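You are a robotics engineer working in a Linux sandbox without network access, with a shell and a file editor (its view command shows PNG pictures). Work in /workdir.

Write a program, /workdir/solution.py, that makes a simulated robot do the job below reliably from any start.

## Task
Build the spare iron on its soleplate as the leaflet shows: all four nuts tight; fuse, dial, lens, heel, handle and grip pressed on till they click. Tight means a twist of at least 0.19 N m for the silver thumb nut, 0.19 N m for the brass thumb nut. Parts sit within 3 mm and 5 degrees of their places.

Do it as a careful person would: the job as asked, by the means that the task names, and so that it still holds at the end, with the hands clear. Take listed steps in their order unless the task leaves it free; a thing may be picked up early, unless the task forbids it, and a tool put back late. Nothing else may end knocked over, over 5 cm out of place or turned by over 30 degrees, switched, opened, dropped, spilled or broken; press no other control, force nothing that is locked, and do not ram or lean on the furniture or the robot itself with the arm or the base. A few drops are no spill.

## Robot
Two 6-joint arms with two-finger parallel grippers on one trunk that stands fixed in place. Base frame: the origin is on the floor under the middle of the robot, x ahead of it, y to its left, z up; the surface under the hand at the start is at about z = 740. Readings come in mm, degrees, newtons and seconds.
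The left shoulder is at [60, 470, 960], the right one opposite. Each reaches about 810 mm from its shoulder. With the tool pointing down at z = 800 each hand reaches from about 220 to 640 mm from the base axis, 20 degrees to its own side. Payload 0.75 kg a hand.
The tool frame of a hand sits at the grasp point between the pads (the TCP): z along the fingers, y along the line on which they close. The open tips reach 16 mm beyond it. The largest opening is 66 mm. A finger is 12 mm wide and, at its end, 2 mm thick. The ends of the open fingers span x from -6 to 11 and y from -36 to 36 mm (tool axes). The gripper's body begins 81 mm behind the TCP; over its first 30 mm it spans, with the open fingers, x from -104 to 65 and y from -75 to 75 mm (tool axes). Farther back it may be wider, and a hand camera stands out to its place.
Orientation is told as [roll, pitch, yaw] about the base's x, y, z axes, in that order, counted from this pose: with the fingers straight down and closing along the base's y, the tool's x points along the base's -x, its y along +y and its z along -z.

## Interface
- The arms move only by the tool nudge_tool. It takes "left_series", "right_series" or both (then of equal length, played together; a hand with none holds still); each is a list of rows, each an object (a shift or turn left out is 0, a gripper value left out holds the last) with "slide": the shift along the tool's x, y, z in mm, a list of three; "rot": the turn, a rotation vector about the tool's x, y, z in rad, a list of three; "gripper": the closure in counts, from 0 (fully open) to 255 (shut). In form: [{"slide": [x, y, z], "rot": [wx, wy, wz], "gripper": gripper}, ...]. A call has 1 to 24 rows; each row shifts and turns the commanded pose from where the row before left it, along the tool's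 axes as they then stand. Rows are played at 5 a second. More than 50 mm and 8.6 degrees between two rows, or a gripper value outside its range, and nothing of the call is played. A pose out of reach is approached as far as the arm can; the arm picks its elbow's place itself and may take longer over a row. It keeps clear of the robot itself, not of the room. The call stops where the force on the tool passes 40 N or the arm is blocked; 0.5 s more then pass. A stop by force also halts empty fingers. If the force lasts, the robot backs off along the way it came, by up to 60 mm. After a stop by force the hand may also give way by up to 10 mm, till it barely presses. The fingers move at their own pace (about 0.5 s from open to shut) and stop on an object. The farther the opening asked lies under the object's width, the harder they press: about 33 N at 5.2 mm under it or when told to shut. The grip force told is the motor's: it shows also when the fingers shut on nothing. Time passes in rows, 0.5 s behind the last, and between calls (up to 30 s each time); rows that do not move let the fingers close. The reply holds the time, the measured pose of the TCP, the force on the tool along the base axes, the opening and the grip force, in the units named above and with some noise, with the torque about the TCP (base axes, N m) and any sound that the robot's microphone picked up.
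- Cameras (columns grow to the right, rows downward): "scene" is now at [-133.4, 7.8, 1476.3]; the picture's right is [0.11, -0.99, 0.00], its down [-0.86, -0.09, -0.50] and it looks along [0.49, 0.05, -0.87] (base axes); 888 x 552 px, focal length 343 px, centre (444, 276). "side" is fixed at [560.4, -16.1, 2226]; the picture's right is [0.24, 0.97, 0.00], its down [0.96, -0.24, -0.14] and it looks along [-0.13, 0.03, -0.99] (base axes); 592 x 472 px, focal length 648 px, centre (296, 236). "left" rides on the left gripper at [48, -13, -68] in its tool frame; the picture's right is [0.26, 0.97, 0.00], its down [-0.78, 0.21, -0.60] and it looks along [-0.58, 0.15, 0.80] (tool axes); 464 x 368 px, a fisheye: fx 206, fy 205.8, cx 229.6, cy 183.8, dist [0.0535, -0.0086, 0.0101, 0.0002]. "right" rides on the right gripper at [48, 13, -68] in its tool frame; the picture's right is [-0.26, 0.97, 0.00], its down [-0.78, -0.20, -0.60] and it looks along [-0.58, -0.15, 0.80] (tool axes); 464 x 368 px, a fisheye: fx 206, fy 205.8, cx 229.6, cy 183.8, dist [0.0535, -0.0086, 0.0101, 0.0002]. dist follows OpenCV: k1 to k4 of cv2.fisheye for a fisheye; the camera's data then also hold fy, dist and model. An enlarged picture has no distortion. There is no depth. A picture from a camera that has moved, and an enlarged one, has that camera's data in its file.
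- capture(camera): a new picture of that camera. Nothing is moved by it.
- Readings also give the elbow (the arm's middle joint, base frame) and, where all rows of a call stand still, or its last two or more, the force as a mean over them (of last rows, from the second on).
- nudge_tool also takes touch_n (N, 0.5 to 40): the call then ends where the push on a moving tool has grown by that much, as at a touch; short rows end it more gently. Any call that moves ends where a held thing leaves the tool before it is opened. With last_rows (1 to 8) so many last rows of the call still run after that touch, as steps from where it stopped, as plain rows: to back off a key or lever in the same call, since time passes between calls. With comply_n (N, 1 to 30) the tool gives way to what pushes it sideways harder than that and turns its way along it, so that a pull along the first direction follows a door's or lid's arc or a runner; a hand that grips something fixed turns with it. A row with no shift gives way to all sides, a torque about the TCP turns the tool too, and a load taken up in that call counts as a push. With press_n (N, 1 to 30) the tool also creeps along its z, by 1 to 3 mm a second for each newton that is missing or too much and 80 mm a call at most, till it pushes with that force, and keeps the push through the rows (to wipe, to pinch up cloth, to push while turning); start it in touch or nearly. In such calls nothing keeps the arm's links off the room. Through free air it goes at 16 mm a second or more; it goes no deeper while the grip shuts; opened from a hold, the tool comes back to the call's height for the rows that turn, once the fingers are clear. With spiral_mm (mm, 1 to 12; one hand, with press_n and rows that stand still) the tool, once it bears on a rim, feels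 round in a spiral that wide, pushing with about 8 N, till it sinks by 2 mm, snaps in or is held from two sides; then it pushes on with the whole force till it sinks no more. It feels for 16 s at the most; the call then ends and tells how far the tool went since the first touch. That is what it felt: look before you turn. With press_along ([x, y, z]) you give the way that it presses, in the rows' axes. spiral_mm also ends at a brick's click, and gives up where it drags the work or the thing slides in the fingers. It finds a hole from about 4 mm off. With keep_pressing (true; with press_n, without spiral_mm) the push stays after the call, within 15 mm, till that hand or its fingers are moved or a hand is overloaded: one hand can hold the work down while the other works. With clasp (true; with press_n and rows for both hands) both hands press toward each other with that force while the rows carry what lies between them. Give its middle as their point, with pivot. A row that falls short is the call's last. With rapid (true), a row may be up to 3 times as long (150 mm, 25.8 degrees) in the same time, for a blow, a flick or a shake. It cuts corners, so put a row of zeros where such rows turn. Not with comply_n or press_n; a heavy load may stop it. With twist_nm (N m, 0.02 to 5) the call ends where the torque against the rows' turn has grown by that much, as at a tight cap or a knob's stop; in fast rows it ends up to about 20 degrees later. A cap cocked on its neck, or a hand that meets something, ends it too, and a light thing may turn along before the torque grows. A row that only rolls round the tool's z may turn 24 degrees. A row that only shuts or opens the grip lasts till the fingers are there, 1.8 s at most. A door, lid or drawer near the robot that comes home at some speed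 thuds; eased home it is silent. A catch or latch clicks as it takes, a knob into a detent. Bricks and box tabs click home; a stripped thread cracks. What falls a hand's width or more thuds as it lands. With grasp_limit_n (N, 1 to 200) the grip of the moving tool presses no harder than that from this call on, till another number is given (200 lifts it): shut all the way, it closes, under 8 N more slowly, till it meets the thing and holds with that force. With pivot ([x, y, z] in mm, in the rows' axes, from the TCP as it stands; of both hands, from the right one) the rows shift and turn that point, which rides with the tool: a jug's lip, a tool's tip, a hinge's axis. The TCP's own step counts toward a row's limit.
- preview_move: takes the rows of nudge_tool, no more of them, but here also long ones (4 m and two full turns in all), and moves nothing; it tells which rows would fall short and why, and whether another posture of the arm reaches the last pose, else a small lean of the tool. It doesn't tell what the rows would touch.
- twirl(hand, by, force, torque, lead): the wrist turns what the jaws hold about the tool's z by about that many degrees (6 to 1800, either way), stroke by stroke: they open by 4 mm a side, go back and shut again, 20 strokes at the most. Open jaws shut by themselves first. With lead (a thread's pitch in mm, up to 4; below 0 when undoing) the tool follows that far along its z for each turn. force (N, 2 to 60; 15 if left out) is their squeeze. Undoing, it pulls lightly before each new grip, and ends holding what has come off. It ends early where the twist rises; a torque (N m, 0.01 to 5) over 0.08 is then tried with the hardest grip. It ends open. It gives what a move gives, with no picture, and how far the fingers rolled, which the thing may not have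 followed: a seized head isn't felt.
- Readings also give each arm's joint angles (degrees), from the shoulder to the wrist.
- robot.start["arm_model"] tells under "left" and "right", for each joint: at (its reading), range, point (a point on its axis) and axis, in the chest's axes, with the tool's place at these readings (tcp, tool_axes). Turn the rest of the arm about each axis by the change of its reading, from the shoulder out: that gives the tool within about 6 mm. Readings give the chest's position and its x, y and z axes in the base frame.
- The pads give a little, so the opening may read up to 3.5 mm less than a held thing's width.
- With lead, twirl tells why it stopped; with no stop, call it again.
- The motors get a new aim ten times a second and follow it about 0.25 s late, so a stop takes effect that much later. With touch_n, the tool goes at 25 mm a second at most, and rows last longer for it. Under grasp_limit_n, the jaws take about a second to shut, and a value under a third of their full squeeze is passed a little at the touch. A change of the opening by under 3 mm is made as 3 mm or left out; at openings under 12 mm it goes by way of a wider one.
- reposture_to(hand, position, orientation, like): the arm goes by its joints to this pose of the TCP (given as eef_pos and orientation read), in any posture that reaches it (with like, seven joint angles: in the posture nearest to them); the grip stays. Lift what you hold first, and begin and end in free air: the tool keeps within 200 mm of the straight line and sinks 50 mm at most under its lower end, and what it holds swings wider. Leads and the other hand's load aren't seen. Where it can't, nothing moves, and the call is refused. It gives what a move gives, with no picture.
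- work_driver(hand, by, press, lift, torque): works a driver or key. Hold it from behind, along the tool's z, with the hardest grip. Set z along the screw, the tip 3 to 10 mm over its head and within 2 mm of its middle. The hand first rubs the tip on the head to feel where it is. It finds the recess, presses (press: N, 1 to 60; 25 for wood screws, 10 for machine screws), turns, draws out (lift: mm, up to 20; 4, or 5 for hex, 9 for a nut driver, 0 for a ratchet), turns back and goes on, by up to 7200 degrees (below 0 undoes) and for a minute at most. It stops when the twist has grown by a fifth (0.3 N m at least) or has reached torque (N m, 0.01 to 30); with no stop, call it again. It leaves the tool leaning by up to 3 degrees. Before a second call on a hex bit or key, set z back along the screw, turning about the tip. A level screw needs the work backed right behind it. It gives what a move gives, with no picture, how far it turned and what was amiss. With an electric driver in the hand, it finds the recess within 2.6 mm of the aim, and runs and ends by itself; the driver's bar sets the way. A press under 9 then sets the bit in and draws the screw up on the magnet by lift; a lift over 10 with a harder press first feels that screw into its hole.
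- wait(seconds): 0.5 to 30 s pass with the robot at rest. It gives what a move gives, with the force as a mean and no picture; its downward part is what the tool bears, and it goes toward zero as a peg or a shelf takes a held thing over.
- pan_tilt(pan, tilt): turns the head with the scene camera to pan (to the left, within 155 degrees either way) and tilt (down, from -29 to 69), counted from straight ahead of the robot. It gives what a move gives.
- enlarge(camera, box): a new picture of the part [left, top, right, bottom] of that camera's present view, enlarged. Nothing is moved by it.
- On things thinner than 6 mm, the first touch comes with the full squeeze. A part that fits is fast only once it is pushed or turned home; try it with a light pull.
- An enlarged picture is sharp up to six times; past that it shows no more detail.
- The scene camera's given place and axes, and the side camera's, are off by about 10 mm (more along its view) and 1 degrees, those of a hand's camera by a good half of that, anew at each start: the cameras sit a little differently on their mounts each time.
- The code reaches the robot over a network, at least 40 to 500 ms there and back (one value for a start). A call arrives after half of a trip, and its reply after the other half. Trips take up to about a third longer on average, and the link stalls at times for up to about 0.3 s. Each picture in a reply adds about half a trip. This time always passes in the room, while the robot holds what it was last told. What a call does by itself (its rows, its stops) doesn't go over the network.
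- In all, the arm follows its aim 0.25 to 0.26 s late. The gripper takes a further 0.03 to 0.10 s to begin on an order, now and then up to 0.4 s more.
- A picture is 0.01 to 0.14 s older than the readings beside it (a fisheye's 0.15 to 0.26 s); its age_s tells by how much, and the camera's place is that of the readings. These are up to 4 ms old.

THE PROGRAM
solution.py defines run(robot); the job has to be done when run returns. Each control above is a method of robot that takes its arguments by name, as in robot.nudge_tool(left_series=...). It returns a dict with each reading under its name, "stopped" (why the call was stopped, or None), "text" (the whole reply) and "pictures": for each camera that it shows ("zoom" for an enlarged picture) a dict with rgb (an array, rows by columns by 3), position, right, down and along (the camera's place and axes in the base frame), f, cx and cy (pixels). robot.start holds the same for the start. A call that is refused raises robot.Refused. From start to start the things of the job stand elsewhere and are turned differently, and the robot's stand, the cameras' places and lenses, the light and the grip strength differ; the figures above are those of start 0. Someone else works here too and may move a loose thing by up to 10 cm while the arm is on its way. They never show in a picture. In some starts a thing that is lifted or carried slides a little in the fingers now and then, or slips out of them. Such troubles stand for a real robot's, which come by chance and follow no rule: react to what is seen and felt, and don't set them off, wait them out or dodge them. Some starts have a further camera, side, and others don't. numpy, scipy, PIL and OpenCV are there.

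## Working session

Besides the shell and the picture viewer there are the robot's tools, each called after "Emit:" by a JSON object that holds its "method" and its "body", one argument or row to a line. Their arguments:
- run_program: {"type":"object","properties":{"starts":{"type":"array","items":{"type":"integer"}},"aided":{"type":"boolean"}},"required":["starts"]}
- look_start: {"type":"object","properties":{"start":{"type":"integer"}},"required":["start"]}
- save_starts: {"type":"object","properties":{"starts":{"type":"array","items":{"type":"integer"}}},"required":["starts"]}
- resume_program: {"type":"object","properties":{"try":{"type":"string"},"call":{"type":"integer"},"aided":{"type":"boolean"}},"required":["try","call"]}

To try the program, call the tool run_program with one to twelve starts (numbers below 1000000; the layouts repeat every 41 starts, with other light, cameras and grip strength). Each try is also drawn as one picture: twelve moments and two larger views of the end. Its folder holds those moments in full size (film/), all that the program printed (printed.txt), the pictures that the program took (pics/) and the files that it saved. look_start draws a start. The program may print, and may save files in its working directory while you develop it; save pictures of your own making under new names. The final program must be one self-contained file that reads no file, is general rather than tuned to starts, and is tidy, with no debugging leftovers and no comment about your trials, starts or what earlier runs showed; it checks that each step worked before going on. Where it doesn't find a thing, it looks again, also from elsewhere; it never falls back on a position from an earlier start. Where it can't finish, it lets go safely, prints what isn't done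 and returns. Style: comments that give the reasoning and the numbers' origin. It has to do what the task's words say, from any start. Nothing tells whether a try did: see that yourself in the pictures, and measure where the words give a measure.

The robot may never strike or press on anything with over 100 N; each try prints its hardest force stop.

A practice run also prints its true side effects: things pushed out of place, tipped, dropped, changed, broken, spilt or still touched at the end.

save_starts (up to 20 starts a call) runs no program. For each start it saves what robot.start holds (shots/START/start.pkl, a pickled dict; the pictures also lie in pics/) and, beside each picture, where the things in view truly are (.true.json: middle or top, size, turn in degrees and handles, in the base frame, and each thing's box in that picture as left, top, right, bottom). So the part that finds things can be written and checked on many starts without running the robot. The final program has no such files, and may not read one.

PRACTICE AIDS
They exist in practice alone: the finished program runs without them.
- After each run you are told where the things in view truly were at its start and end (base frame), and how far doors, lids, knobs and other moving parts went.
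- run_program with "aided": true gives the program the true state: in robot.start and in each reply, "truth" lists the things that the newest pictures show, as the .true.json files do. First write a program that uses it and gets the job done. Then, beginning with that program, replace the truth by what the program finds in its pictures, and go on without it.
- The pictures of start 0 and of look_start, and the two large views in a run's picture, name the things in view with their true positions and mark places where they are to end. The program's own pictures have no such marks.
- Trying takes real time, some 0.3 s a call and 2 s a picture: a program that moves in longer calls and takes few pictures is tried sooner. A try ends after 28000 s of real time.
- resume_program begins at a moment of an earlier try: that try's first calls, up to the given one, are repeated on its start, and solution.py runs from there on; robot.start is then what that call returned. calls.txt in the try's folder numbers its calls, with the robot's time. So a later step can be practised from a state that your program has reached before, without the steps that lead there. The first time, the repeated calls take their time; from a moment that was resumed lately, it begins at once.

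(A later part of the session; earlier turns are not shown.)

```bash
cd /workdir && wc -l src/* && cat build.py && cat dev/note.py && cat dev/common.py | head -60 && grep -n "note(" src/*.py | wc -l
```

```text
   215 src/10_geom.py
    71 src/20_models.py
    66 src/25_parts.py
   328 src/30_vision.py
   529 src/40_arm.py
   121 src/50_room.py
   359 src/55_grasps.py
   364 src/60_survey.py
   410 src/70_task.py
   411 src/80_job.py
  2874 total
import sys,glob,os
# build.py [upto] [tail files]: concatenates src/* (+ dev tails) into solution.py
upto=sys.argv[1] if len(sys.argv)>1 else '99'
s=''.join(open(f).read() for f in sorted(glob.glob('/workdir/src/*.py')) if os.path.basename(f)[:2]<=upto)
for f in sys.argv[2:]: s+='\n\n'+open(f).read()
compile(s,'solution.py','exec'); open('/workdir/solution.py','w').write(s); print(len(s.splitlines()),'lines')
NOTE={'n':0,'job':None,'f':open('notes.txt','w') if 'start' in os.getcwd() else None}
def overlay(view,items,screens):
    k=200/np.percentile(view.rgb.max(2),97); img=np.clip(view.rgb*max(k,1),0,255).astype(np.uint8)
    for sh,T in items:
        E=Edges(view,sh,T,screens,500)
        for q in np.round(E.p).astype(int): img[q[1],q[0]]=(255,0,255)
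    return img
def note(tag,who,*a):
    job=NOTE['job']; arm=job.active
    head='#%d t%.0f %s %s %s'%(job.robot.n,arm.reply['clock'] if arm else 0,arm.side[0] if arm else '-',tag,getattr(who,'name',who))
    if a and isinstance(a[0],Fit):
        f,views=a[0],a[1]; shape=a[2] if len(a)>2 else who.shape; NOTE['n']+=1
        txt='[%d] sup %.2f n%d step %s %s'%(NOTE['n'],f.support,f.count,f.step[:3].round(1),np.degrees(f.step[3:]).round(1))
        img=overlay(views[0],[(shape,f.T)],[arm.blinds()] if arm else [])
        cv2.putText(img,'%d %s'%(NOTE['n'],tag),(4,14),0,.5,(255,0,0),1)
        os.makedirs('fits',exist_ok=True); cv2.imwrite('fits/%03d.jpg'%NOTE['n'],img[...,::-1],[1,92])
    else: txt=' '.join(('%.1f'%x if isinstance(x,(float,np.floating)) else str(np.round(x,1)) if isinstance(x,np.ndarray) else str(x)) for x in a)
    NOTE['f'].write(head+' '+txt+'\n'); NOTE['f'].flush()
def pack(v):
    d={k:x for k,x in v.__dict__.items() if k in('T','f','centre','dist','gains','q','size','seen')}; d['png']=cv2.imencode('.png',v.rgb)[1]; return d
def dump(name,views,**k):
    job=NOTE['job']; sc=job.scene; arm=job.active; os.makedirs('pk',exist_ok=True)
    k.update(views=[pack(v) for v in views],parts=[(p.name,p.T,p.fitted) for p in sc.parts],boards=sc.boards,leaflet=sc.leaflet,base=sc.head.base,
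             tool=arm and arm.tool(),width=arm and arm.width,in_hand=job.in_hand,as_taken=job.as_taken,truth=job.robot.last)
    pickle.dump(k,open('pk/%s.pkl'%name,'wb'))
_note0=note
def note(tag,who,*a):
    _note0(tag,who,*a)
    if tag in('hold','examine') and isinstance(a[0],Fit): dump('%03d'%NOTE['n'],a[1],tag=tag,name_=who.name,prior=who.T,doubt=who.doubt,found=a[0].T,fitted=who.fitted)
import os,pickle,time
np.set_printoptions(suppress=True,precision=2,linewidth=200)
START=int(os.getcwd().split('start')[-1]) if 'start' in os.getcwd() else -1
LOG=[]
def keep(tag,v,**k):
    ok,buf=cv2.imencode('.png',v.rgb)
    LOG.append(dict(tag=tag,png=buf,T=v.T.copy(),f=v.f,centre=v.centre,dist=v.dist,gains=v.gains,q=getattr(v,'q',None),**k))
def save():
    pickle.dump(LOG,open('log.pkl','wb'))
class Spy:
    def __init__(s,robot):
        s.r=robot; s.start=robot.start; s.Refused=robot.Refused; s.f=open('spy.txt','w'); s.n=0; s.truth={}; s.last=[]; s.note(robot.start)
    def note(s,r):
        t=r.get('truth')
        if t:
            s.last=t if isinstance(t,list) else t.get('things',[])
            for x in (t if isinstance(t,list) else t.get('things',[])): s.truth[(x['name'],tuple(x['centre']))]=x
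    def __getattr__(s,name):
        def call(**k):
            r=getattr(s.r,name)(**k); s.n+=1; s.note(r)
            s.f.write('#%d %s %s\n'%(s.n,name,{a:(len(b) if a.endswith('series') else b) for a,b in k.items()}))
            if name not in('capture','enlarge'): s.f.write('   '+' | '.join(l for l in r['text'].splitlines() if not l.startswith(('chest','head pan')) and not any(w in l for w in('_elbow','_orientation','_eef_pos')))[:900]+'\n')
            s.f.flush(); return r
        return call
36
```

```bash
cd /workdir && cat src/60_survey.py
```

```text
# ---------------------------------------------------------------------------------------------------------------------
# Finding the parts
# ---------------------------------------------------------------------------------------------------------------------

def plan_view(views, low, high, scale=1.7):
    """Joins views taken from one place into a picture that looks straight down, at scale pixels to a mm of table."""
    eye = views[0].T[:3, 3]
    xs, ys = np.arange(low[0], high[0], 1 / scale), np.arange(high[1], low[1], -1 / scale)
    rgb, seen = np.zeros((len(ys), len(xs), 3), np.uint8), np.zeros((len(ys), len(xs)), bool)
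    for top in range(0, len(ys), 100):
        X, Y = np.meshgrid(xs, ys[top:top + 100])
        # The views differ only in what they crop and enlarge. They fade out toward their borders, hiding the seams.
        P = apply(inv(views[0].T), np.dstack([X, Y, 0 * X]))
        total, weights = 0, 1e-6
        for view in views:
            p = view.pixels(P).astype(np.float32)
            fade = np.clip(np.minimum(p, view.size - 1 - p).min(2, keepdims=True) / 40, 0, 1)
            total, weights = total + fade * cv2.remap(view.rgb, p, None, cv2.INTER_CUBIC), weights + fade
        rgb[top:top + 100], seen[top:top + 100] = np.rint(total / weights), weights[..., 0] > 0.1
    joined = View({"rgb": rgb, "position": eye, "right": (1, 0, 0), "down": (0, -1, 0), "along": (0, 0, -1), "f": scale * eye[2],
                   "cx": (eye[0] - xs[0]) * scale + 0.5, "cy": (ys[0] - eye[1]) * scale + 0.5}, views[0].gains)
    joined.seen = seen
    return joined


def spot_evidence(views, kind, T, screens):
    """Adds up how much darker than their surroundings a part's spots are. Each that is not counts against."""
    evidence = 0.0
    for view, (spot, radius) in itertools.product(views, kind.spots):
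        S = T @ spot
        if S[:3, 2] @ unit(view.T[:3, 3] - S[:3, 3]) > 0.2 and not screened(view, apply(inv(view.T), [S[:3, 3]]), screens)[0]:
            inner, outer = (view.colours(view.project(apply(S, ring(circle(r, n=12), 0)))[None])[0]
                            for r in (0.55 * radius, 1.3 * radius + 1))
            inner, outer = np.percentile(inner, 25, axis=0), np.median(outer, 0)  # light may fall into one side of a hole
            evidence += np.clip(((outer - inner) / (outer + 15)).max(), 0, 0.4) / 0.2 - 1
    return evidence


def tell_apart(views, kind, found, screens, loyalty=0.0):
    """Chooses by the part's spots between a fitted pose and its doubles. Where no spot shows, loyalty speaks for the
    pose as it was, and after that most parts stand upright."""
    fits = []
    for double in sorted(kind.doubles, key=lambda D: -spot_evidence(views, kind, found.T @ D, screens))[:4]:
        other = fit(views, kind.shape, found.T @ double, doubt(1.5, 3), screens, (4, 3))
        other.evidence = spot_evidence(views, kind, other.T, screens)
        liking = 0.5 * (other.T[2, 2] > 0.7) + loyalty * np.allclose(double, np.eye(4))
        fits.append((0.3 * other.merit + other.evidence + liking, other))
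    return max(fits, key=lambda pair: pair[0])[1] if fits else found


def along_sight(point, eye, spread):
    """The covariance of a pose that is uncertain along the line of sight."""
    sight = np.append(spread * unit(eye - point), np.zeros(3))
    return np.outer(sight, sight)


class Part:
    """A part at pose T, as seen from a place. Near an edge of the ground it may be tilted, and higher or lower along
    the line of sight."""

    def __init__(self, kind, T, ground, eye):
        self.kind, self.name, self.shape, self.T = kind, kind.name, kind.shape, T
        self.doubt = doubt((2.5, 2.5, 0.7), (2, 2, 6))
        if not ground.is_flat(self.points(), 8):
            self.doubt = doubt((2.5, 2.5, 1), 7) + along_sight(self.middle(), eye, 4)
        self.fitted = False  # whether it is on its guides
        self.glimpsed = False  # whether some view has shown it fairly well
        self.examined = False  # whether a hand's camera has made sure of it
        self.studied = False  # whether it is known on which side its holes are

    def points(self):
        return apply(self.T, self.shape.points)

    def middle(self):
        return apply(self.T, self.shape.middle)


class Trial:
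    """Fits parts to a view without knowing how they lie."""
    SURE, LIKELY = 0.55, 0.36  # shares of a part's edges; chance fits reach about 0.3

    def __init__(self, view, scene, screens):
        self.view, self.scene, self.screens = view, scene, list(screens)

    def seated(self, shape, T):
        """Slides a pose along the line of sight, from where that meets the ground, till the part no longer sinks into it."""
        points, ground, middle = apply(T, shape.cloud(shape.radius // 12 + 2)), self.scene.ground, apply(T, shape.middle)
        ray = (middle - self.view.T[:3, 3]) / (middle - self.view.T[:3, 3])[2]
        sight = middle + np.outer(np.arange(130, -1, -2) - middle[2], ray)
        rise = max(sight[np.argmax(sight[:, 2] <= ground.bottom(sight, 6)), 2] - middle[2], -points[:, 2].min())
        for _ in range(24):
            moved = points + ray * rise
            sunk = (ground.bottom(moved, 2) - moved[:, 2]).max()
            if sunk < 0.3:
                break
            rise += min(sunk, 4)
        return shift(ray * rise) @ T

    def tipped(self, shape, T):
        """Lets a part that is seated on uneven ground tip, till it is held up from under its middle."""
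        cloud, ray = shape.cloud(shape.radius // 12 + 2), apply(T, shape.middle) - self.view.T[:3, 3]
        for stride in np.geomspace(rad(6), rad(1), 16):
            points = apply(T, cloud)
            sunk, middle = self.scene.ground.bottom(points, 2) - points[:, 2], points.mean(0)
            held = np.average(points - middle, 0, np.exp((sunk - sunk.max()) / (0.3 * stride * shape.radius)))
            T = (shift(ray / ray[2] * np.clip(sunk.max(), -6, 6))
                 @ turn(np.cross(held, UP) * stride / max(np.hypot(*held[:2]), 0.2 * shape.radius), middle) @ T)
        return T

    def poses_at(self, kind, at, tilt):
        """Poses worth trying at a point: each way to lie at each heading, or upright and tilted to eight sides."""
        shape = kind.shape
        leans = [turn(rad(angle) * np.array([math.cos(a), math.sin(a), 0])) for a in np.arange(8) * math.pi / 4
                 for angle in ((14,) if shape.radius > 25 else (20, 38))] if tilt else [np.eye(4)]
        for rest in kind.rests[:1] if tilt else kind.rests:
            spun = (kind.round or len(kind.doubles) > 4) and abs(rest[2, 2]) > 0.99
            stride = (10 if shape.radius > 40 else 15) * (2 if tilt else 1)
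            for heading, lean in itertools.product([0] if spun else range(0, 360, stride), leans):
                yield self.seated(shape, shift(at) @ lean @ rot_z(rad(heading)) @ pose(rest[:3, :3]) @ shift(-shape.middle))
        post = self.scene.boards[1] @ shift(HEEL_POST)
        if kind.name == "heel" and angle_between(post[:3, 3] - self.view.T[:3, 3], at - self.view.T[:3, 3]) < 60 / self.distance(at):
            yield from (post @ rot_z(rad(heading)) for heading in range(0, 360, 10))

    def distance(self, at):
        return np.linalg.norm(at - self.view.T[:3, 3])

    def best_of(self, shape, poses):
        """Slides each pose's outline over the view, and fits the eight that lie best."""
        view, tried = self.view, []
        for T in poses:
            edges, middle = Edges(view, shape, T, self.screens[:1], 140), apply(T, shape.middle)
            per_mm = view.f[0] / (middle - view.T[:3, 3]).dot(view.T[:3, 2])
            large = shape.radius * per_mm > 60
            if len(edges) > 15:
                for score, slid in edges.best_shifts((0.6 * shape.radius + 6) * per_mm, *((3.0, 2) if large else (1.5, 1)), keep=2):
                    tried.append((score, large, shift(view.on_level(view.project(middle) + slid, middle[2]) - middle) @ T))
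        fits = [fit([view], shape, self.seated(shape, T) if self.scene.buried(shape, T) else T, doubt((4, 4, 1), 8), self.screens,
                    (9, 5, 3) if large else (4, 3)) for _, large, T in sorted(tried, key=lambda entry: -entry[0])[:8]]
        for found in fits:
            found.merit += 0.4 * (found.T[2, 2] > 0.7)  # most parts stand upright
        return max((found for found in fits if found.count > 15 and not self.scene.buried(shape, found.T)),
                   key=lambda candidate: candidate.merit, default=Fit(np.eye(4)))

    def try_at(self, kind, at, thorough=False):
        """The best fit of a kind of part near a point. A small part on uneven ground is also tried tilted."""
        view, shape = self.view, kind.shape
        best = self.best_of(shape, self.poses_at(kind, at, False))
        uneven = not self.scene.ground.is_flat(apply(best.T, shape.points), 3)
        if uneven and (thorough or best.support > self.LIKELY and shape.radius < 25):
            best = max(best, self.best_of(shape, self.poses_at(kind, at, True)), key=lambda candidate: candidate.merit)
        if uneven and thorough and best.support < self.SURE:
            poses = self.poses_at(kind, apply(best.T, shape.middle) if best.support > 0.25 else at, False)
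            best = max(best, self.best_of(shape, (self.tipped(shape, T) for T in poses)), key=lambda candidate: candidate.merit)
        if best.support > self.LIKELY and shape.radius > 40:  # it may have locked onto the wrong edge of a thin wall
            found = locate([view], shape, self.seated(shape, best.T), doubt((2, 2, 1), 2), self.screens, 3, 0.8)
            best = max(best, found, key=lambda candidate: candidate.support)
        return tell_apart([view], kind, best, self.screens) if best.support > self.LIKELY else best


class Search(Trial):
    """Looks for parts in a plan view: their outlines are tried where their paint stands out from the ground."""
    SHRINK = 2

    def __init__(self, view, scene, blinds=()):
        super().__init__(view, scene, [*blinds, *scene.screens()])
        self.per_mm = view.f[0] / view.T[2, 3] / self.SHRINK
        self.colours = np.ascontiguousarray(view.smooth[::self.SHRINK, ::self.SHRINK])
        top, jig, wood, self.taken = np.zeros((4, *self.colours.shape[:2]), np.float32)
        self.cover(top, box(*TABLE, -1, 0), np.eye(4), 1, 0)
        top = cv2.erode(top * view.seen[::self.SHRINK, ::self.SHRINK], np.ones((7, 7)))
        self.cover(jig, STAND, np.eye(4), 1)
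        for shape, T in zip(BOARDS + RACKS, scene.boards * 2):
            self.cover(wood, shape, T, 1, 0)
        for shape, T in [(LEAFLET, scene.leaflet), *((part.shape, part.T) for part in scene.loose()), *blinds]:
            self.cover(self.taken, shape, T, 1, 8 if shape is LEAFLET else 2)
        # The edges of the furniture and of known parts must not speak for another part.
        view.novel = cv2.erode(view.seen.astype(np.float32), np.ones((9, 9)))
        view.novel *= cv2.resize(1 - 0.8 * cv2.erode(self.taken, np.ones((5, 5))), view.size.tolist())
        built = [(part.shape, part.T) for part in scene.parts if part.fitted]
        for shape, T in (*zip(BOARDS + RACKS + PEGS, scene.boards * 3), (STAND, np.eye(4)), (box(*TABLE, -25, 0), np.eye(4)), *built):
            for p in Edges(view, shape, T, built, 3000).p:
                cv2.circle(view.novel, np.rint(p).astype(int), 3, 0.3, -1)
        # On a board, whatever is not wood stands out. On the bare table it takes a tint, a lighter grey, or sharp
        # edges that run in several directions, unlike those of a shadow.
        grey, tint = self.colours.mean(2), np.linalg.norm(chroma(self.colours), axis=2)
        bare = top * (1 - jig) * (1 - wood) * (1 - self.taken) * (tint < 0.06) + 1e-4
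        size = (int(45 * self.per_mm),) * 2
        lighter = grey * cv2.blur(bare, size) / cv2.blur((grey + 1) * bare, size) - 1
        self.odd = np.maximum.reduce([tint / 0.05 - 1, lighter / 0.08 - 1, self.corners(grey)]).clip(0, 1)
        self.odd = np.where(wood > 0, 1 - self.like(WOOD, 0.5), self.odd) * (1 - 0.6 * jig)
        # A part that was dropped may lie on the iron, even on something of its own colour.
        for shape, T in built:
            covered = np.zeros_like(top)
            self.cover(covered, shape, T, 1, 0)
            self.odd = np.where(covered > 0, 1 - 0.65 * self.like(shape.paints[0], 0.7), self.odd)
        self.odd *= top * (1 - self.taken)

    def corners(self, grey):
        """From 0 to 0.7, how strongly edges that stand out from the picture's grain run in several directions."""
        detail = np.log(grey + 20) - np.log(cv2.GaussianBlur(grey, (0, 0), 1.5) + 20)
        gx, gy = (cv2.Sobel(detail, cv2.CV_32F, dx, 1 - dx, scale=0.125) for dx in (1, 0))
        power = gx * gx + gy * gy + 1e-12
        grain = cv2.medianBlur((np.sqrt(power) * 5000).clip(0, 255).astype(np.uint8), 51) / np.float32(5000)
        strength = (np.sqrt(power) / (0.003 + 2.5 * grain) - 1).clip(0, 1)
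        strength *= (self.view.novel[::self.SHRINK, ::self.SHRINK] == 1) * (1 - self.taken)
        whole, c, s = (cv2.GaussianBlur(strength * a, (0, 0), 5 * self.per_mm)
                       for a in (1, (gx * gx - gy * gy) / power, 2 * gx * gy / power))
        return np.minimum(4 * (whole - np.hypot(c, s)), 0.7)

    def like(self, paint, strict):
        return likeness(self.colours, (np.array(paint) * (1, 1, strict, 1, 1)).astype(np.float32))

    def cover(self, image, shape, T, value, grow=2):
        """Fills a shape's silhouette, and so many pixels round it, in one of the shrunk images."""
        corners = np.rint(self.view.project(apply(T, shape.triangles)) / self.SHRINK).clip(-3e4, 3e4).astype(np.int32)
        for triangle in corners:
            cv2.fillConvexPoly(image, triangle, value)
        cv2.polylines(image, list(corners), True, value, 2 * grow + 1)

    def leads(self, kind, count):
        """Points at which a part of this kind may lie, the likeliest first."""
        paint = kind.shape.paints[0]
        like = self.like(paint, 0.4 if paint[2] < 0.2 else 0.7) * self.odd
        radius = kind.shape.radius * self.per_mm
        score = cv2.GaussianBlur(like, (0, 0), 0.4 * radius) - 0.5 * cv2.blur(like, (int(4 * radius),) * 2)
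        for _ in range(count):
            y, x = np.unravel_index(score.argmax(), score.shape)
            if score[y, x] < 0.03:
                return
            yield self.view.on_level(np.array([x, y], float) * self.SHRINK, 15)
            cv2.circle(score, (int(x), int(y)), int(min(radius + 9 * self.per_mm, 40 * self.per_mm)), -1, -1)

    def filling(self, kind, T):
        """How much of a part's silhouette stands out from the ground, and is not taken by another part."""
        x, y = np.rint(self.view.project(apply(T, kind.shape.cloud(4.0))) / self.SHRINK).astype(int).T
        return self.odd[y.clip(0, len(self.odd) - 1), x.clip(0, self.odd.shape[1] - 1)].mean()

    def accept(self, kind, found):
        part = Part(kind, self.seated(kind.shape, found.T), self.scene.ground, self.view.T[:3, 3])
        part.glimpsed = found.support > self.SURE
        part.found = found; part.fill = self.filling(kind, found.T)  # DEV
        self.scene.parts.append(part)
        self.screens.append((part.shape, part.T))
        self.cover(self.odd, part.shape, part.T, 0)

    def find(self, kinds):
        """Looks for a part of each of the kinds, and returns the kinds of those that it did not find.

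        Plain cases are settled first, beginning with large and colourful parts, for bits of which the others could be
        taken. That leaves fewer leads for the rest, which are then tried tilted too, and of those the best fits win.
        """
        left, fits = sorted(kinds, key=lambda kind: (kind.shape.paints[0, 2] < 0.2, -kind.shape.radius)), []
        for thorough in (False, True):
            for kind in dict.fromkeys(left):
                for at in self.leads(kind, left.count(kind) + (4 if len(kinds) > 3 else 7)):
                    found = self.try_at(kind, at, thorough)
                    if found.support > self.SURE and self.filling(kind, found.T) > 0.3:
                        self.accept(kind, found)
                        left.remove(kind)
                        if kind not in left:
                            break
                    elif found.support > self.LIKELY and not self.scene.refuted(kind, found.T):
                        fits.append((kind, found))
        for kind, found in sorted(fits, key=lambda pair: -pair[1].support * min(self.filling(pair[0], pair[1].T), 0.5)):
            if kind in left and self.filling(kind, found.T) > 0.15:
                self.accept(kind, found)
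                left.remove(kind)
        return left


class Scene:
    """What stands where on the table."""
    WHOLE = np.array([-610, -240]), np.array([610, 390])

    def __init__(self, head):
        self.head, self.parts, self.forgotten = head, [], []
        self.boards = [np.eye(4), np.eye(4)]
        self.bench = self.leaflet = self.ground = self.fixed = None
        self.stand = STAND  # the jig with the soleplate, and the large parts that hide them once they are on

    def survey(self, kinds):
        """Brings the map up to date, and looks for one more part of each of the kinds. Returns those not found."""
        view, boards, eye = self.overview(*self.WHOLE), self.boards, self.head.wide.T
        self.place_furniture(view)
        unsure = []
        for part in self.loose():
            side = int(part.middle()[0] > 0)
            moves = self.boards[side] @ inv(boards[side]), self.head.wide.T @ inv(eye)  # with its board, or with the table
            supports = [fit([view], part.shape, move @ part.T, doubt(1, 2), self.screens(part), (4, 3)).support for move in moves]
            part.T = moves[np.argmax(supports)] @ part.T
            unsure += [part] * (max(supports) < 0.45)
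        self.parts = [part for part in self.parts if part not in unsure]
        left = Search(view, self).find([*kinds, *(part.kind for part in unsure)])
        note("survey", "", [part.name for part in unsure], [kind.name for kind in left], *(six(T)[:2] for T in self.boards))
        for part in unsure:  # a part that can't be made out is taken to be where it was, till a hand has a look
            if part.kind in left:
                left.remove(part.kind)
                self.parts.append(part)
        return left

    def place_furniture(self, view):
        """The jig and the boards are loose. Each is fitted to the picture, and then the camera to all of them."""
        for _ in range(3):
            jig, *boards = (locate([view], shape, T, doubt((8, 8, 0.01), (0.001, 0.001, 2)), self.screens(), 6, 0.6).T
                            for shape, T in zip((STAND, *BOARDS), (np.eye(4), *self.boards)))
            self.boards = [inv(jig) @ T for T in boards]
            self.bench = sum((shape.moved(T) for shape, T in zip(BOARDS, self.boards)), STAND)
            found = fit([view], self.bench, jig, doubt(4, 0.4), self.screens(), count=1500)
            view.T, self.head.wide.T = inv(found.T) @ view.T, inv(found.T) @ self.head.wide.T
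        leaflets = [shift(0, 182, 0) @ rot_z(rad(heading)) for heading in range(-9, 10, 3)]
        for stray in ((30, 12, 0.1), (2, 2, 0.1)):  # its printed frame, 8 mm inside its edge, can be taken for that edge
            self.leaflet = max((locate([self.head.wide, view], LEAFLET, T, doubt(stray, (0.1, 0.1, 2)), tries=1, enough=0.6)
                                for T in leaflets), key=lambda candidate: candidate.support).T
            leaflets = [self.leaflet @ shift(x, y, 0) for x in (-8, 0, 8) for y in (-5, 0, 5)]
        self.map_heights()

    def map_heights(self):
        """ground is what parts can lie on, and fixed is all that stays where it is."""
        self.ground = Room([(STAND, np.eye(4)), *zip(BOARDS + RACKS, self.boards * 2),
                            *((part.shape, part.T) for part in self.parts if part.fitted)])
        self.fixed = Room([(TRAYS, np.eye(4)), (LEAFLET, self.leaflet), *zip(PEGS, self.boards)], self.ground)

    def overview(self, low, high):
        """A plan view of a part of the table, from enlarged tiles of the head camera's picture."""
        wide, width = self.head.wide, 160  # 5.5 times enlarged
        grid = np.dstack(np.meshgrid(*np.linspace(low, high, 40).T, [0])).reshape(-1, 3)
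        p = np.clip(wide.project(grid), 0, wide.size)
        tile = wide.size * width / wide.size[0]
        tiles = []
        for y in spread_over(p[:, 1], tile[1]):
            row = p[abs(p[:, 1] - y) < tile[1] / 2 + 3]
            tiles += [self.head.enlarge(np.array([x, y]), width) for x in spread_over(row[:, 0], tile[0])]
        return plan_view(tiles, low, high)

    def loose(self):
        return [part for part in self.parts if not part.fitted]

    def forget(self, part):
        self.parts.remove(part)
        self.forgotten.append(part)

    def refuted(self, kind, T):
        """Whether such a part has already been sought there in vain."""
        return any(part.kind is kind and np.linalg.norm(part.middle() - apply(T, kind.shape.middle)) < 6 for part in self.forgotten)

    def buried(self, shape, T):
        """Whether so much of a part would be inside the ground that it can't be there."""
        points = apply(T, shape.cloud(shape.radius // 12 + 2))
        return (self.ground.bottom(points, 2) - points[:, 2] > 4).mean() > 0.3

    def room(self, *without):
        return Room([(part.shape, part.T) for part in self.parts if part not in without], self.fixed)

    def screens(self, without=None):
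        return [(part.shape, part.T) for part in self.parts if part is not without] + list(zip(RACKS, self.boards))


def spread_over(values, width, overlap=6):
    """The middles of as few overlapping stretches of that width as cover the values."""
    low, high = values.min(), values.max()
    count = math.ceil((high - low - overlap) / (width - overlap))
    return np.linspace(low + width / 2, high - width / 2, count) if count > 1 else [(low + high) / 2]
```

```bash
cd /workdir && cat src/70_task.py
```

```text
# ---------------------------------------------------------------------------------------------------------------------
# Handling parts
# ---------------------------------------------------------------------------------------------------------------------

def is_at_jig(point):
    return abs(point[0]) < 140 and abs(point[1]) < 90


def diligence(part, tries, enough):
    """How many times a fit of a part is begun anew, and what support ends that. A large part's long edges offer fair fits
    a few mm aside, so only a very good one will do. For a small part a long search would find chance fits instead."""
    return (10, 0.74) if part.shape.radius > 40 else (tries, enough)


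class Hands:
    """The two arms at the bench: looking at parts, taking them and setting them down."""

    def __init__(self, robot):
        self.ear = Ear(robot)
        self.arms = [Arm(self.ear, side) for side in ("left", "right")]
        self.scene, self.active = Scene(Head(self.ear)), None
        self.tried = []  # the poses at which the fingers have reached for parts
        self.handled = None  # the part last reached for
        self.held = self.grasp = None  # the part in the fingers
        self.in_hand = self.as_taken = None  # its pose in the tool's axes, now and when the fingers shut

    # Getting about ------------------------------------------------------------------------------------------------

    def prepare(self, kinds):
        """Finds the bench and a part of each of the kinds, and calibrates the arms."""
        for arm in self.arms:
            arm.start_up()
        self.scene.head.find_bench()
        unseen = self.scene.survey(kinds)
        for arm in self.arms:
            arm.base = self.scene.head.base
            self.calibrate(arm)
        for kind in unseen:
            self.search_by_hand(kind)

    def use(self, arm):
        """One arm works at a time; the other waits out of the way."""
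        if self.active not in (None, arm):
            self.go(self.active.parked)
        self.active = arm

    def go(self, goal, opening=None):
        """Takes the working arm, with what it holds, to a pose or to joint angles."""
        arm = self.active
        load = None if self.held is None else apply(self.in_hand, self.held.shape.cloud(5.0))
        travel(arm, goal if goal.ndim == 1 else arm.joints(goal), self.scene.room(self.held), load, opening)

    def view_from(self, point, distance, direction, clear=15):
        """Brings the camera to look at a point from a distance, as nearly along a direction as it can."""
        arm = self.active
        poses, q = stances(arm, np.asarray(point, float), distance)
        merit = unit(point - (poses @ arm.mount)[:, :3, 3]) @ unit(direction) - 0.02 * abs(q - arm.q).max(1)
        merit -= 0.1 * (joint_room(q) < rad(8))
        room = self.scene.room()
        for k in np.argsort(-merit):
            if room.hand_gap(poses[k], OPEN, 8) > clear:
                self.go(q[k], OPEN)
                return True
        return False

    def outward(self, point, swing=0, dip=45):
        """The direction to a point from the working arm's shoulder, swung aside and dipping by so many degrees."""
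        way = point - apply(self.active.base, self.active.shoulder[:3, 3])
        return (rot_z(math.atan2(way[1], way[0]) + rad(swing)) @ rot_y(rad(dip)))[:3, 0]

    def calibrate(self, arm):
        """Finds the camera's mount, then looks at the jig from several sides to learn where the hand truly is."""
        self.use(arm)
        point, mounted, good = np.array([-25.0 * arm.way, 0, 40]), False, 0
        for distance, swing, dip in ((280, 0, 45), (200, 50, 40), (200, -50, 40), (170, 20, 70), (200, 0, 35), (170, -30, 65)):
            if good < 4 and self.view_from(point, distance, self.outward(point, swing, dip), 15 if good else 45):
                mounted = mounted or arm.find_mount()
                good += mounted and arm.sight(self.scene.bench, [arm.look()], self.scene.screens())
        note("calibrated", arm.side, good, (arm.mount - arm.told_mount)[:3, 3])
        if good < 2:
            raise Trouble(f"the {arm.side} camera does not find its fingers and the jig")

    # Looking ------------------------------------------------------------------------------------------------------

    def views_of(self, points, margin=10):
        """An enlarged and a wide view from where the hand stands, with the arm's calibration brought up to date."""
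        arm = self.active
        arm.steady()
        views = [arm.zoom(points, margin), arm.look()]
        if self.held is not None:
            self.held.T = arm.tool() @ self.in_hand
        # Over the jig only the jig counts: the work may have shifted it, or a board.
        at_jig = is_at_jig(np.mean(points, 0))
        for stray in (1, 8) if at_jig else (1,):
            if arm.sight(self.scene.stand if at_jig else self.scene.bench, views, self.scene.screens(), 2 if stray == 1 else 6, stray):
                break
        return views

    def examine(self, part):
        """Fits a part to what the hand's camera shows. False if it is not where it was thought to be."""
        views = self.views_of(part.points(), 20)
        screens = [self.active.blinds(), *self.scene.screens(part), (SOLE, np.eye(4))]
        found = locate(views, part.shape, part.T, part.doubt + doubt(1, 1), screens, *diligence(part, 4, 0.5))
        note("examine", part, found, views)
        # A right fit has a support of 0.5 to 0.9. A poorer one of a loose part has to agree with another view.
        enough = 0.33 if part.fitted else 0.4 if part.glimpsed else 0.5
        if found.support < 0.58 and not part.fitted:  # it may lie in another way than it seemed to
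            other = Trial(views[0], self.scene, screens).try_at(part.kind, part.middle(), thorough=True)
            note("trial", part, other, views)
            other = fit(views, part.shape, other.T, doubt(2, 4), screens)
            if other.count > 60 and other.support > found.support + 0.08:
                found, enough = other, 0.5
        if found.count < 50 or found.support < 0.33 or not part.fitted and self.scene.buried(part.shape, found.T):
            return False
        if found.support < enough:
            part.T, part.glimpsed = found.T, True
            part.doubt = doubt(1.5, 5) + along_sight(part.middle(), views[0].T[:3, 3], 5)
            return False
        if not part.fitted:
            found = tell_apart(views, part.kind, found, screens, loyalty=1.0)
            part.studied |= found.evidence > 1
        part.T, part.glimpsed, part.examined = found.T, True, True
        for other in self.scene.loose():  # the fingers will pass close by its neighbours
            if other is not part and not part.fitted and np.linalg.norm(other.points() - part.middle(), axis=1).min() < 70:
                found = locate(views[::-1], other.shape, other.T, other.doubt, [screens[0], *self.scene.screens(other)], 2, 0.5)
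                note("neighbour", other, found.support, found.count, found.step[:3], np.degrees(found.step[3:]))
                if found.support > 0.45 and found.count > 60:
                    other.T = found.T
        return True

    def examine_from_about(self, part, swings=(0, 60, -60, 25)):
        """Looks at a part from one side after another, till it is seen."""
        return any(self.view_from(part.middle(), 120 + part.shape.radius, self.outward(part.middle(), swing, 50))
                   and self.examine(part) for swing in swings)

    def study(self, part):
        """Some parts' outlines hardly show on which side their holes or pins are, so these are looked for on each side."""
        for double in part.kind.doubles:
            inward = (part.T @ double)[:3, 2]
            if not part.studied and abs(inward[2]) < 0.5 and self.view_from(part.middle(), 140, inward - 0.8 * UP):
                before = part.T
                self.examine(part)
                part.studied |= before[:3, 2] @ part.T[:3, 2] < 0.5
        part.studied = True

    def lookout(self, hover):
        """A pose near the hover from which the jig shows much better past the held part, or None if there is no need."""
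        arm, room = self.active, self.scene.room(self.held)

        def worth(T):
            """The squared pixels that the edges in sight move with a mm of the hand, along the worse axis."""
            arm.wide.T = T @ arm.mount
            screens = [(fingers(arm.width), T), (self.held.shape, T @ self.in_hand), *self.scene.screens(self.held)]
            edges = Edges(arm.wide, self.scene.stand, np.eye(4), screens, 1500)
            return (edges.slopes(np.eye(4), np.zeros(3))[:, :2] ** 2).sum(0).min() if len(edges) else 0

        if worth(hover) > 35:  # enough for a third of a mm
            return None
        poses = np.array([shift(step) @ hover for step in itertools.product((0, -60, 60), (0, -70, 50), (0, 35, 70))])
        clear = np.minimum(room.hand_gap(poses, arm.width, 8), room.gap(poses @ self.in_hand, self.held.shape.cloud(5.0), 8))
        best = max([hover, *poses[(clear > 15) & (joint_room(arm.joints(poses)) > rad(3))]],
                   key=lambda T: worth(T) / (1 + np.linalg.norm(T - hover) / 150))
        note("lookout", self.held, worth(hover), worth(best), (best - hover)[:3, 3])
        return best if worth(best) > 2 * worth(hover) else None

    def look_round(self, kind=None, near=None):
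        """Surveys the table anew, with the arms out of the way. False if a part of a kind is wanted, and not found."""
        self.use(None)
        return not self.scene.survey([kind] if kind else []) or self.search_by_hand(kind, near)

    def search_by_hand(self, kind, near=None):
        """Looks for a part with the hands' cameras, all over the table but first near a point."""
        spots = [np.array([x, y, 10.0]) for x in range(-480, 481, 160) for y in (-140, 20, 180)]
        if near is not None:
            spots = [near * (1, 1, 0.5), *sorted(spots, key=lambda spot: np.linalg.norm(spot - near))]
        for spot in spots:
            self.use(self.arms[int(spot[0] > 0)])
            if self.view_from(spot, 240, self.outward(spot, 0, 75), 30):
                view = plan_view(self.views_of(spot + ring(circle(120, n=8), 0), 0)[:1], spot[:2] - 140, spot[:2] + 140)
                if not Search(view, self.scene, [self.active.blinds()]).find([kind]):
                    note("found by hand", kind, self.scene.parts[-1].middle(), self.scene.parts[-1].T[2, :3])
                    return True
        return False

    # Taking and leaving -------------------------------------------------------------------------------------------

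    def pick(self, part, route):
        """Takes a part by the route's grasp. False if a closer look calls for a new plan."""
        self.use(self.arms[route.arm])
        self.handled = part
        if not part.studied and any(abs((part.T @ double)[2, 2]) < 0.5 for double in part.kind.doubles):
            self.study(part)
            return False
        arm, grasp, planned = self.active, route.grasp, part.T
        hover = shift(0, 0, HOVER) @ part.T @ route.skew @ route.hold @ shift(0, 0, -grasp.slide)
        self.go(hover, OPEN if self.scene.room(part).hand_gap(hover, OPEN, 5) > 5 else route.width + PLAY)
        if not self.examine(part):
            if not self.examine_from_about(part):
                raise Missing(f"the {part.name} is not where it was")
            self.go(hover)
        part.doubt = doubt(1.5, 3)
        T, room = part.T @ route.skew @ route.hold, self.scene.room(part)
        rise = needed_rise(room, T, route.width, grasp.slack)[0]
        if np.linalg.norm(part.T[:3, 3] - planned[:3, 3]) > 8 or skew_between(planned, part.T) > 10 or rise > grasp.slack + 1:
            return False
        self.tried.append(T)
        T = shift(0, 0, min(rise, grasp.slack)) @ T
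        openings = np.minimum(route.width + np.array([22, 14, PLAY, LEAST_PLAY]), OPEN)
        opening = next((width for width in openings if room.hand_gap(T, width) > 0), openings[-1])
        before = T @ shift(0, 0, -grasp.slide)
        above = np.clip(part.points()[:, 2].max() - apply(before, TIP)[2], 0, 25) + 8
        arm.line(shift(0, 0, above) @ before, 80, opening=opening)
        arm.settle(shift(0, 0, above - 3) @ before, within=1.2 if opening > route.width + PLAY else 0.7)
        short = arm.lower(before, end=-0.5, stride=4)
        if grasp.slide and short < grasp.slack + 2:
            arm.line(T, 40)
            arm.settle(T)
        note("grasp", part, short, arm.offset(T), opening, np.degrees(arm.q))
        if short > grasp.slack + 2:
            self.tried += [T] * 2
            raise Trouble(f"something is in the way of the fingers at the {part.name}")
        arm.grip(0)
        note("width", part, arm.width, grasp.width)
        if not -5 < arm.width - grasp.width < 4.5 or arm.squeeze < 5:
            arm.grip(opening)
            self.tried += [T] * 2
            raise Trouble(f"the fingers did not shut on the {part.name}")
        # The fingers draw the part to the middle between them.
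        in_hand = inv(arm.tool()) @ part.T @ route.skew
        self.in_hand = self.as_taken = shift(0, -apply(in_hand @ route.hold, TIP)[1], 0) @ in_hand
        self.held, self.grasp = part, grasp
        if room.gap(part.T, part.shape.cloud(4.0), 0) < -4 and not part.kind.heavy:
            arm.draw_off(apply(self.in_hand, (0, 0, 0)), part.shape.radius)
        self.lift(30)
        self.check_hold([arm.zoom(self.held_points())])
        return True

    def held_points(self):
        return apply(self.active.tool() @ self.in_hand, self.held.shape.points)

    def holding(self):
        return self.held is not None and self.active.gripping()

    def lift(self, least):
        """Lifts the held part straight up, clear of any peg, stud or neighbour. One that does not come up is put back."""
        arm, part, level = self.active, self.held, self.active.tool()[2, 3]
        for _ in range(3):
            height = max(least, 12 - self.scene.room(part).gap(arm.tool() @ self.in_hand, part.shape.cloud(4.0), 6))
            if height <= 0 or arm.hoist(height, part.kind.weight):
                return
            if not part.kind.heavy or is_at_jig(part.middle()):
                break
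            # What the shoulder can't raise at full stretch, it can after sliding it nearer.
            arm.line(shift(-30 * self.outward(part.middle(), 0, 0)) @ arm.tool(), 40)
        arm.lower(arm.tool(), end=level - arm.tool()[2, 3] - 12, stride=6)
        self.release()
        raise Trouble(f"the {part.name} does not come up")

    def check_hold(self, views, firm=True):
        """Finds how the held part sits between the fingers. It can slide and swing only along their faces."""
        arm, part = self.active, self.held
        tool = arm.tool(views[0].q)
        part.T = tool @ self.in_hand
        if not self.holding():
            raise Missing(f"the {part.name} slipped out of the fingers")
        to_middle, best = lever(part.middle() - apply(tool, TIP)), Fit(part.T, -1)
        for slid in (3.5 if part.shape.radius > 40 else 2, 6, 12):
            if best.support < (0.42 if slid < 10 else 0.3):
                covariance = to_middle @ doubt((slid, 0.6, slid), (2.5, 3 * slid, 2.5), tool) @ to_middle.T
                found = locate(views, part.shape, part.T, covariance, [arm.blinds()], *diligence(part, 2 + slid, 0.45))
                best = found if found.support > best.support + 0.12 else best
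        note("hold", part, best, views)
        if best.support > 0.28:
            part.T, self.in_hand = best.T, inv(tool) @ best.T
        elif firm and best.count > 100:
            raise Trouble(f"the {part.name} is not seen to sit in the fingers as it should")
        moved = self.in_hand @ inv(self.as_taken)
        slid = apply(moved, TIP) - TIP  # the fingers lap a part by 6 mm or more, so it has less room to slide out than aside
        if firm and (slid[2] > 5 or np.linalg.norm(slid) > 10 or np.linalg.norm(vector_of(moved)) > rad(25)):
            raise Trouble(f"the {part.name} has slid in the fingers")

    def best_twin(self, T, above, drop, ahead=()):
        """The twin of pose T at which the held part is best put down, or None. It may be let go of drop mm too high.
        ahead lists turns (degrees, clockwise) that the hand had best be able to make from there."""
        arm, twins = self.active, self.held.kind.twins
        poses = T @ twins @ inv(self.in_hand)
        rises, costs = needed_rise(self.scene.room(self.held), poses, self.grasp.width, drop)
        costs = costs + strain(arm, poses, above, 0) + 0.15 * abs(arm.joints(poses) - arm.q).max(1)
        for angle in ahead:
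            costs += np.minimum(strain(arm, turn(-rad(angle) * UP, T[:3, 3]) @ poses, 0, 0), 2)
        costs[rises > drop + 2] = np.inf
        return twins[costs.argmin()] if np.isfinite(costs.min()) else None

    def withdraw(self):
        """Lifts the hand straight up till it has room to open fully."""
        arm = self.active
        arm.rise(max(HOVER, 8 - self.scene.room().hand_gap(arm.tool(), OPEN, 4)))

    def release(self):
        """Opens the fingers no wider than there is room for, and lifts the hand clear."""
        arm, part, room = self.active, self.held, self.scene.room(self.held)
        part.T = arm.tool() @ self.in_hand
        openings = np.minimum(self.grasp.width + np.array([18, 12, PLAY, LEAST_PLAY]), OPEN)
        arm.load = 0.0
        arm.relax()  # a hand that still pushes would drop past the part as the fingers open
        arm.grip(next((width for width in openings if room.hand_gap(arm.tool(), width) > -1), openings[-1]))
        self.held = None
        if self.grasp.slide:
            arm.line(arm.tool() @ shift(0, 0, -self.grasp.slide), 60)
        self.withdraw()

    def set_down(self, rest, drop=3):
        """Sets the held part down at a resting place, from drop mm above it at most. False if the hand can't get there."""
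        arm, part = self.active, self.held
        for T in releases(part.kind, rest):
            twin = self.best_twin(T, HOVER, drop)
            if twin is not None:
                break
        else:
            return False
        self.go(shift(0, 0, 20) @ T @ twin @ inv(self.in_hand))
        self.check_hold(self.views_of(self.held_points()), firm=False)
        goal = T @ twin @ inv(self.in_hand)
        rise = needed_rise(self.scene.room(part), goal, self.grasp.width, drop)[0]
        arm.line(shift(0, 0, rise + 9) @ goal, 60)
        arm.lower(goal, end=max(rise - 1, -0.5))
        self.release()
        part.T, part.doubt = rest @ twin, doubt((2, 2, 0.4), (1, 1, 5))
        return True

    def put_aside(self, shun=None):
        """Sets the held part down on the nearest free ground (but well away from a part to shun), turned as little as
        may be, to be taken anew."""
        arm, part = self.active, self.held
        self.lift(0)
        here = arm.tool() @ self.in_hand

        def effort(T):
            tilt = min(angle_between(here[2, :3], up) for up in (T @ part.kind.twins)[:, 2, :3])
            near = shun is not None and np.linalg.norm(T[:3, 3] - shun.middle()) < part.shape.radius + shun.shape.radius + 60
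            return np.linalg.norm(T[:2, 3] - here[:2, 3]) + 300 * tilt + 1000 * near

        places = sorted(resting_places(part.kind, self.scene.room(part)), key=effort)
        if not any(self.set_down(T, drop) for drop in (3, 9) for T in places):
            raise Trouble(f"there is no place to set the {part.name} down")

    def let_go(self):
        """Frees the hand. A part that is not on its guides is put aside or, failing that, straight down."""
        if not self.held.fitted:
            try:
                return self.put_aside()
            except Trouble:
                if not self.holding():
                    raise
            arm = self.active
            gap = self.scene.room(self.held).gap(arm.tool() @ self.in_hand, self.held.shape.cloud(4.0), 0)
            arm.lower(arm.tool(), end=-gap, stride=6)
            self.held.doubt = doubt(6, 10)
        self.release()

    def get_clear(self):
        """Lets go of whatever is between the fingers, known or not, and lifts the hand away from the work."""
        arm = self.active
        if self.holding():
            self.let_go()
        elif arm is not None:
            self.held, arm.load = None, 0.0
            if arm.gripping():
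                arm.grip(arm.width + PLAY)
            if self.scene.room().hand_gap(arm.tool(), OPEN, 4) < 10:
                self.withdraw()

    def make_way(self, part, goal):
        """For a part that no hand can take: has a closer look, moves the neighbour that is in the way, or shoves it."""
        self.handled = part
        if not part.examined:
            self.use(self.arms[int(part.middle()[0] > 0)])
            if not self.examine_from_about(part):
                raise Missing(f"the {part.name} is not where it was")
            return
        others = [other for other in self.scene.loose() if other is not part]
        for other in sorted(others, key=lambda other: np.linalg.norm(other.points() - part.middle(), axis=1).min())[:4]:
            route = (plan(part, self.arms, self.scene.room(part, other), self.tried, goal)
                     and plan(other, self.arms, self.scene.room(other), self.tried))
            if route:
                note("make way", other)
                if self.pick(other, route):
                    self.put_aside(part)
                return
        self.shove(part)
        raise Missing(f"no hand can get at the {part.name}")

    def shove(self, part):
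        """Draws a part nearer to the robot, or turns it, by its side, with the shut fingertips."""
        self.use(min(self.arms, key=lambda arm: np.linalg.norm(apply(arm.base, arm.shoulder[:3, 3]) - part.middle())))
        arm, found = self.active, plan_shove(part, self.active, self.scene.room(part))
        if found is not None:
            start, end, move = found
            note("shove", part, part.middle(), apply(start, TIP), apply(end, TIP), apply(move, part.middle()), np.degrees(vector_of(move)[2]))
            self.go(shift(0, 0, HOVER) @ start, 0)
            self.views_of(part.points())
            arm.line(shift(0, 0, 10) @ start, 60)
            arm.lower(start, stride=4)
            arm.line(end, 30)
            note("shoved", part, arm.offset(end))
            arm.line(blend(end, start, 0.15), 30)
            part.T = move @ part.T
            self.withdraw()
```

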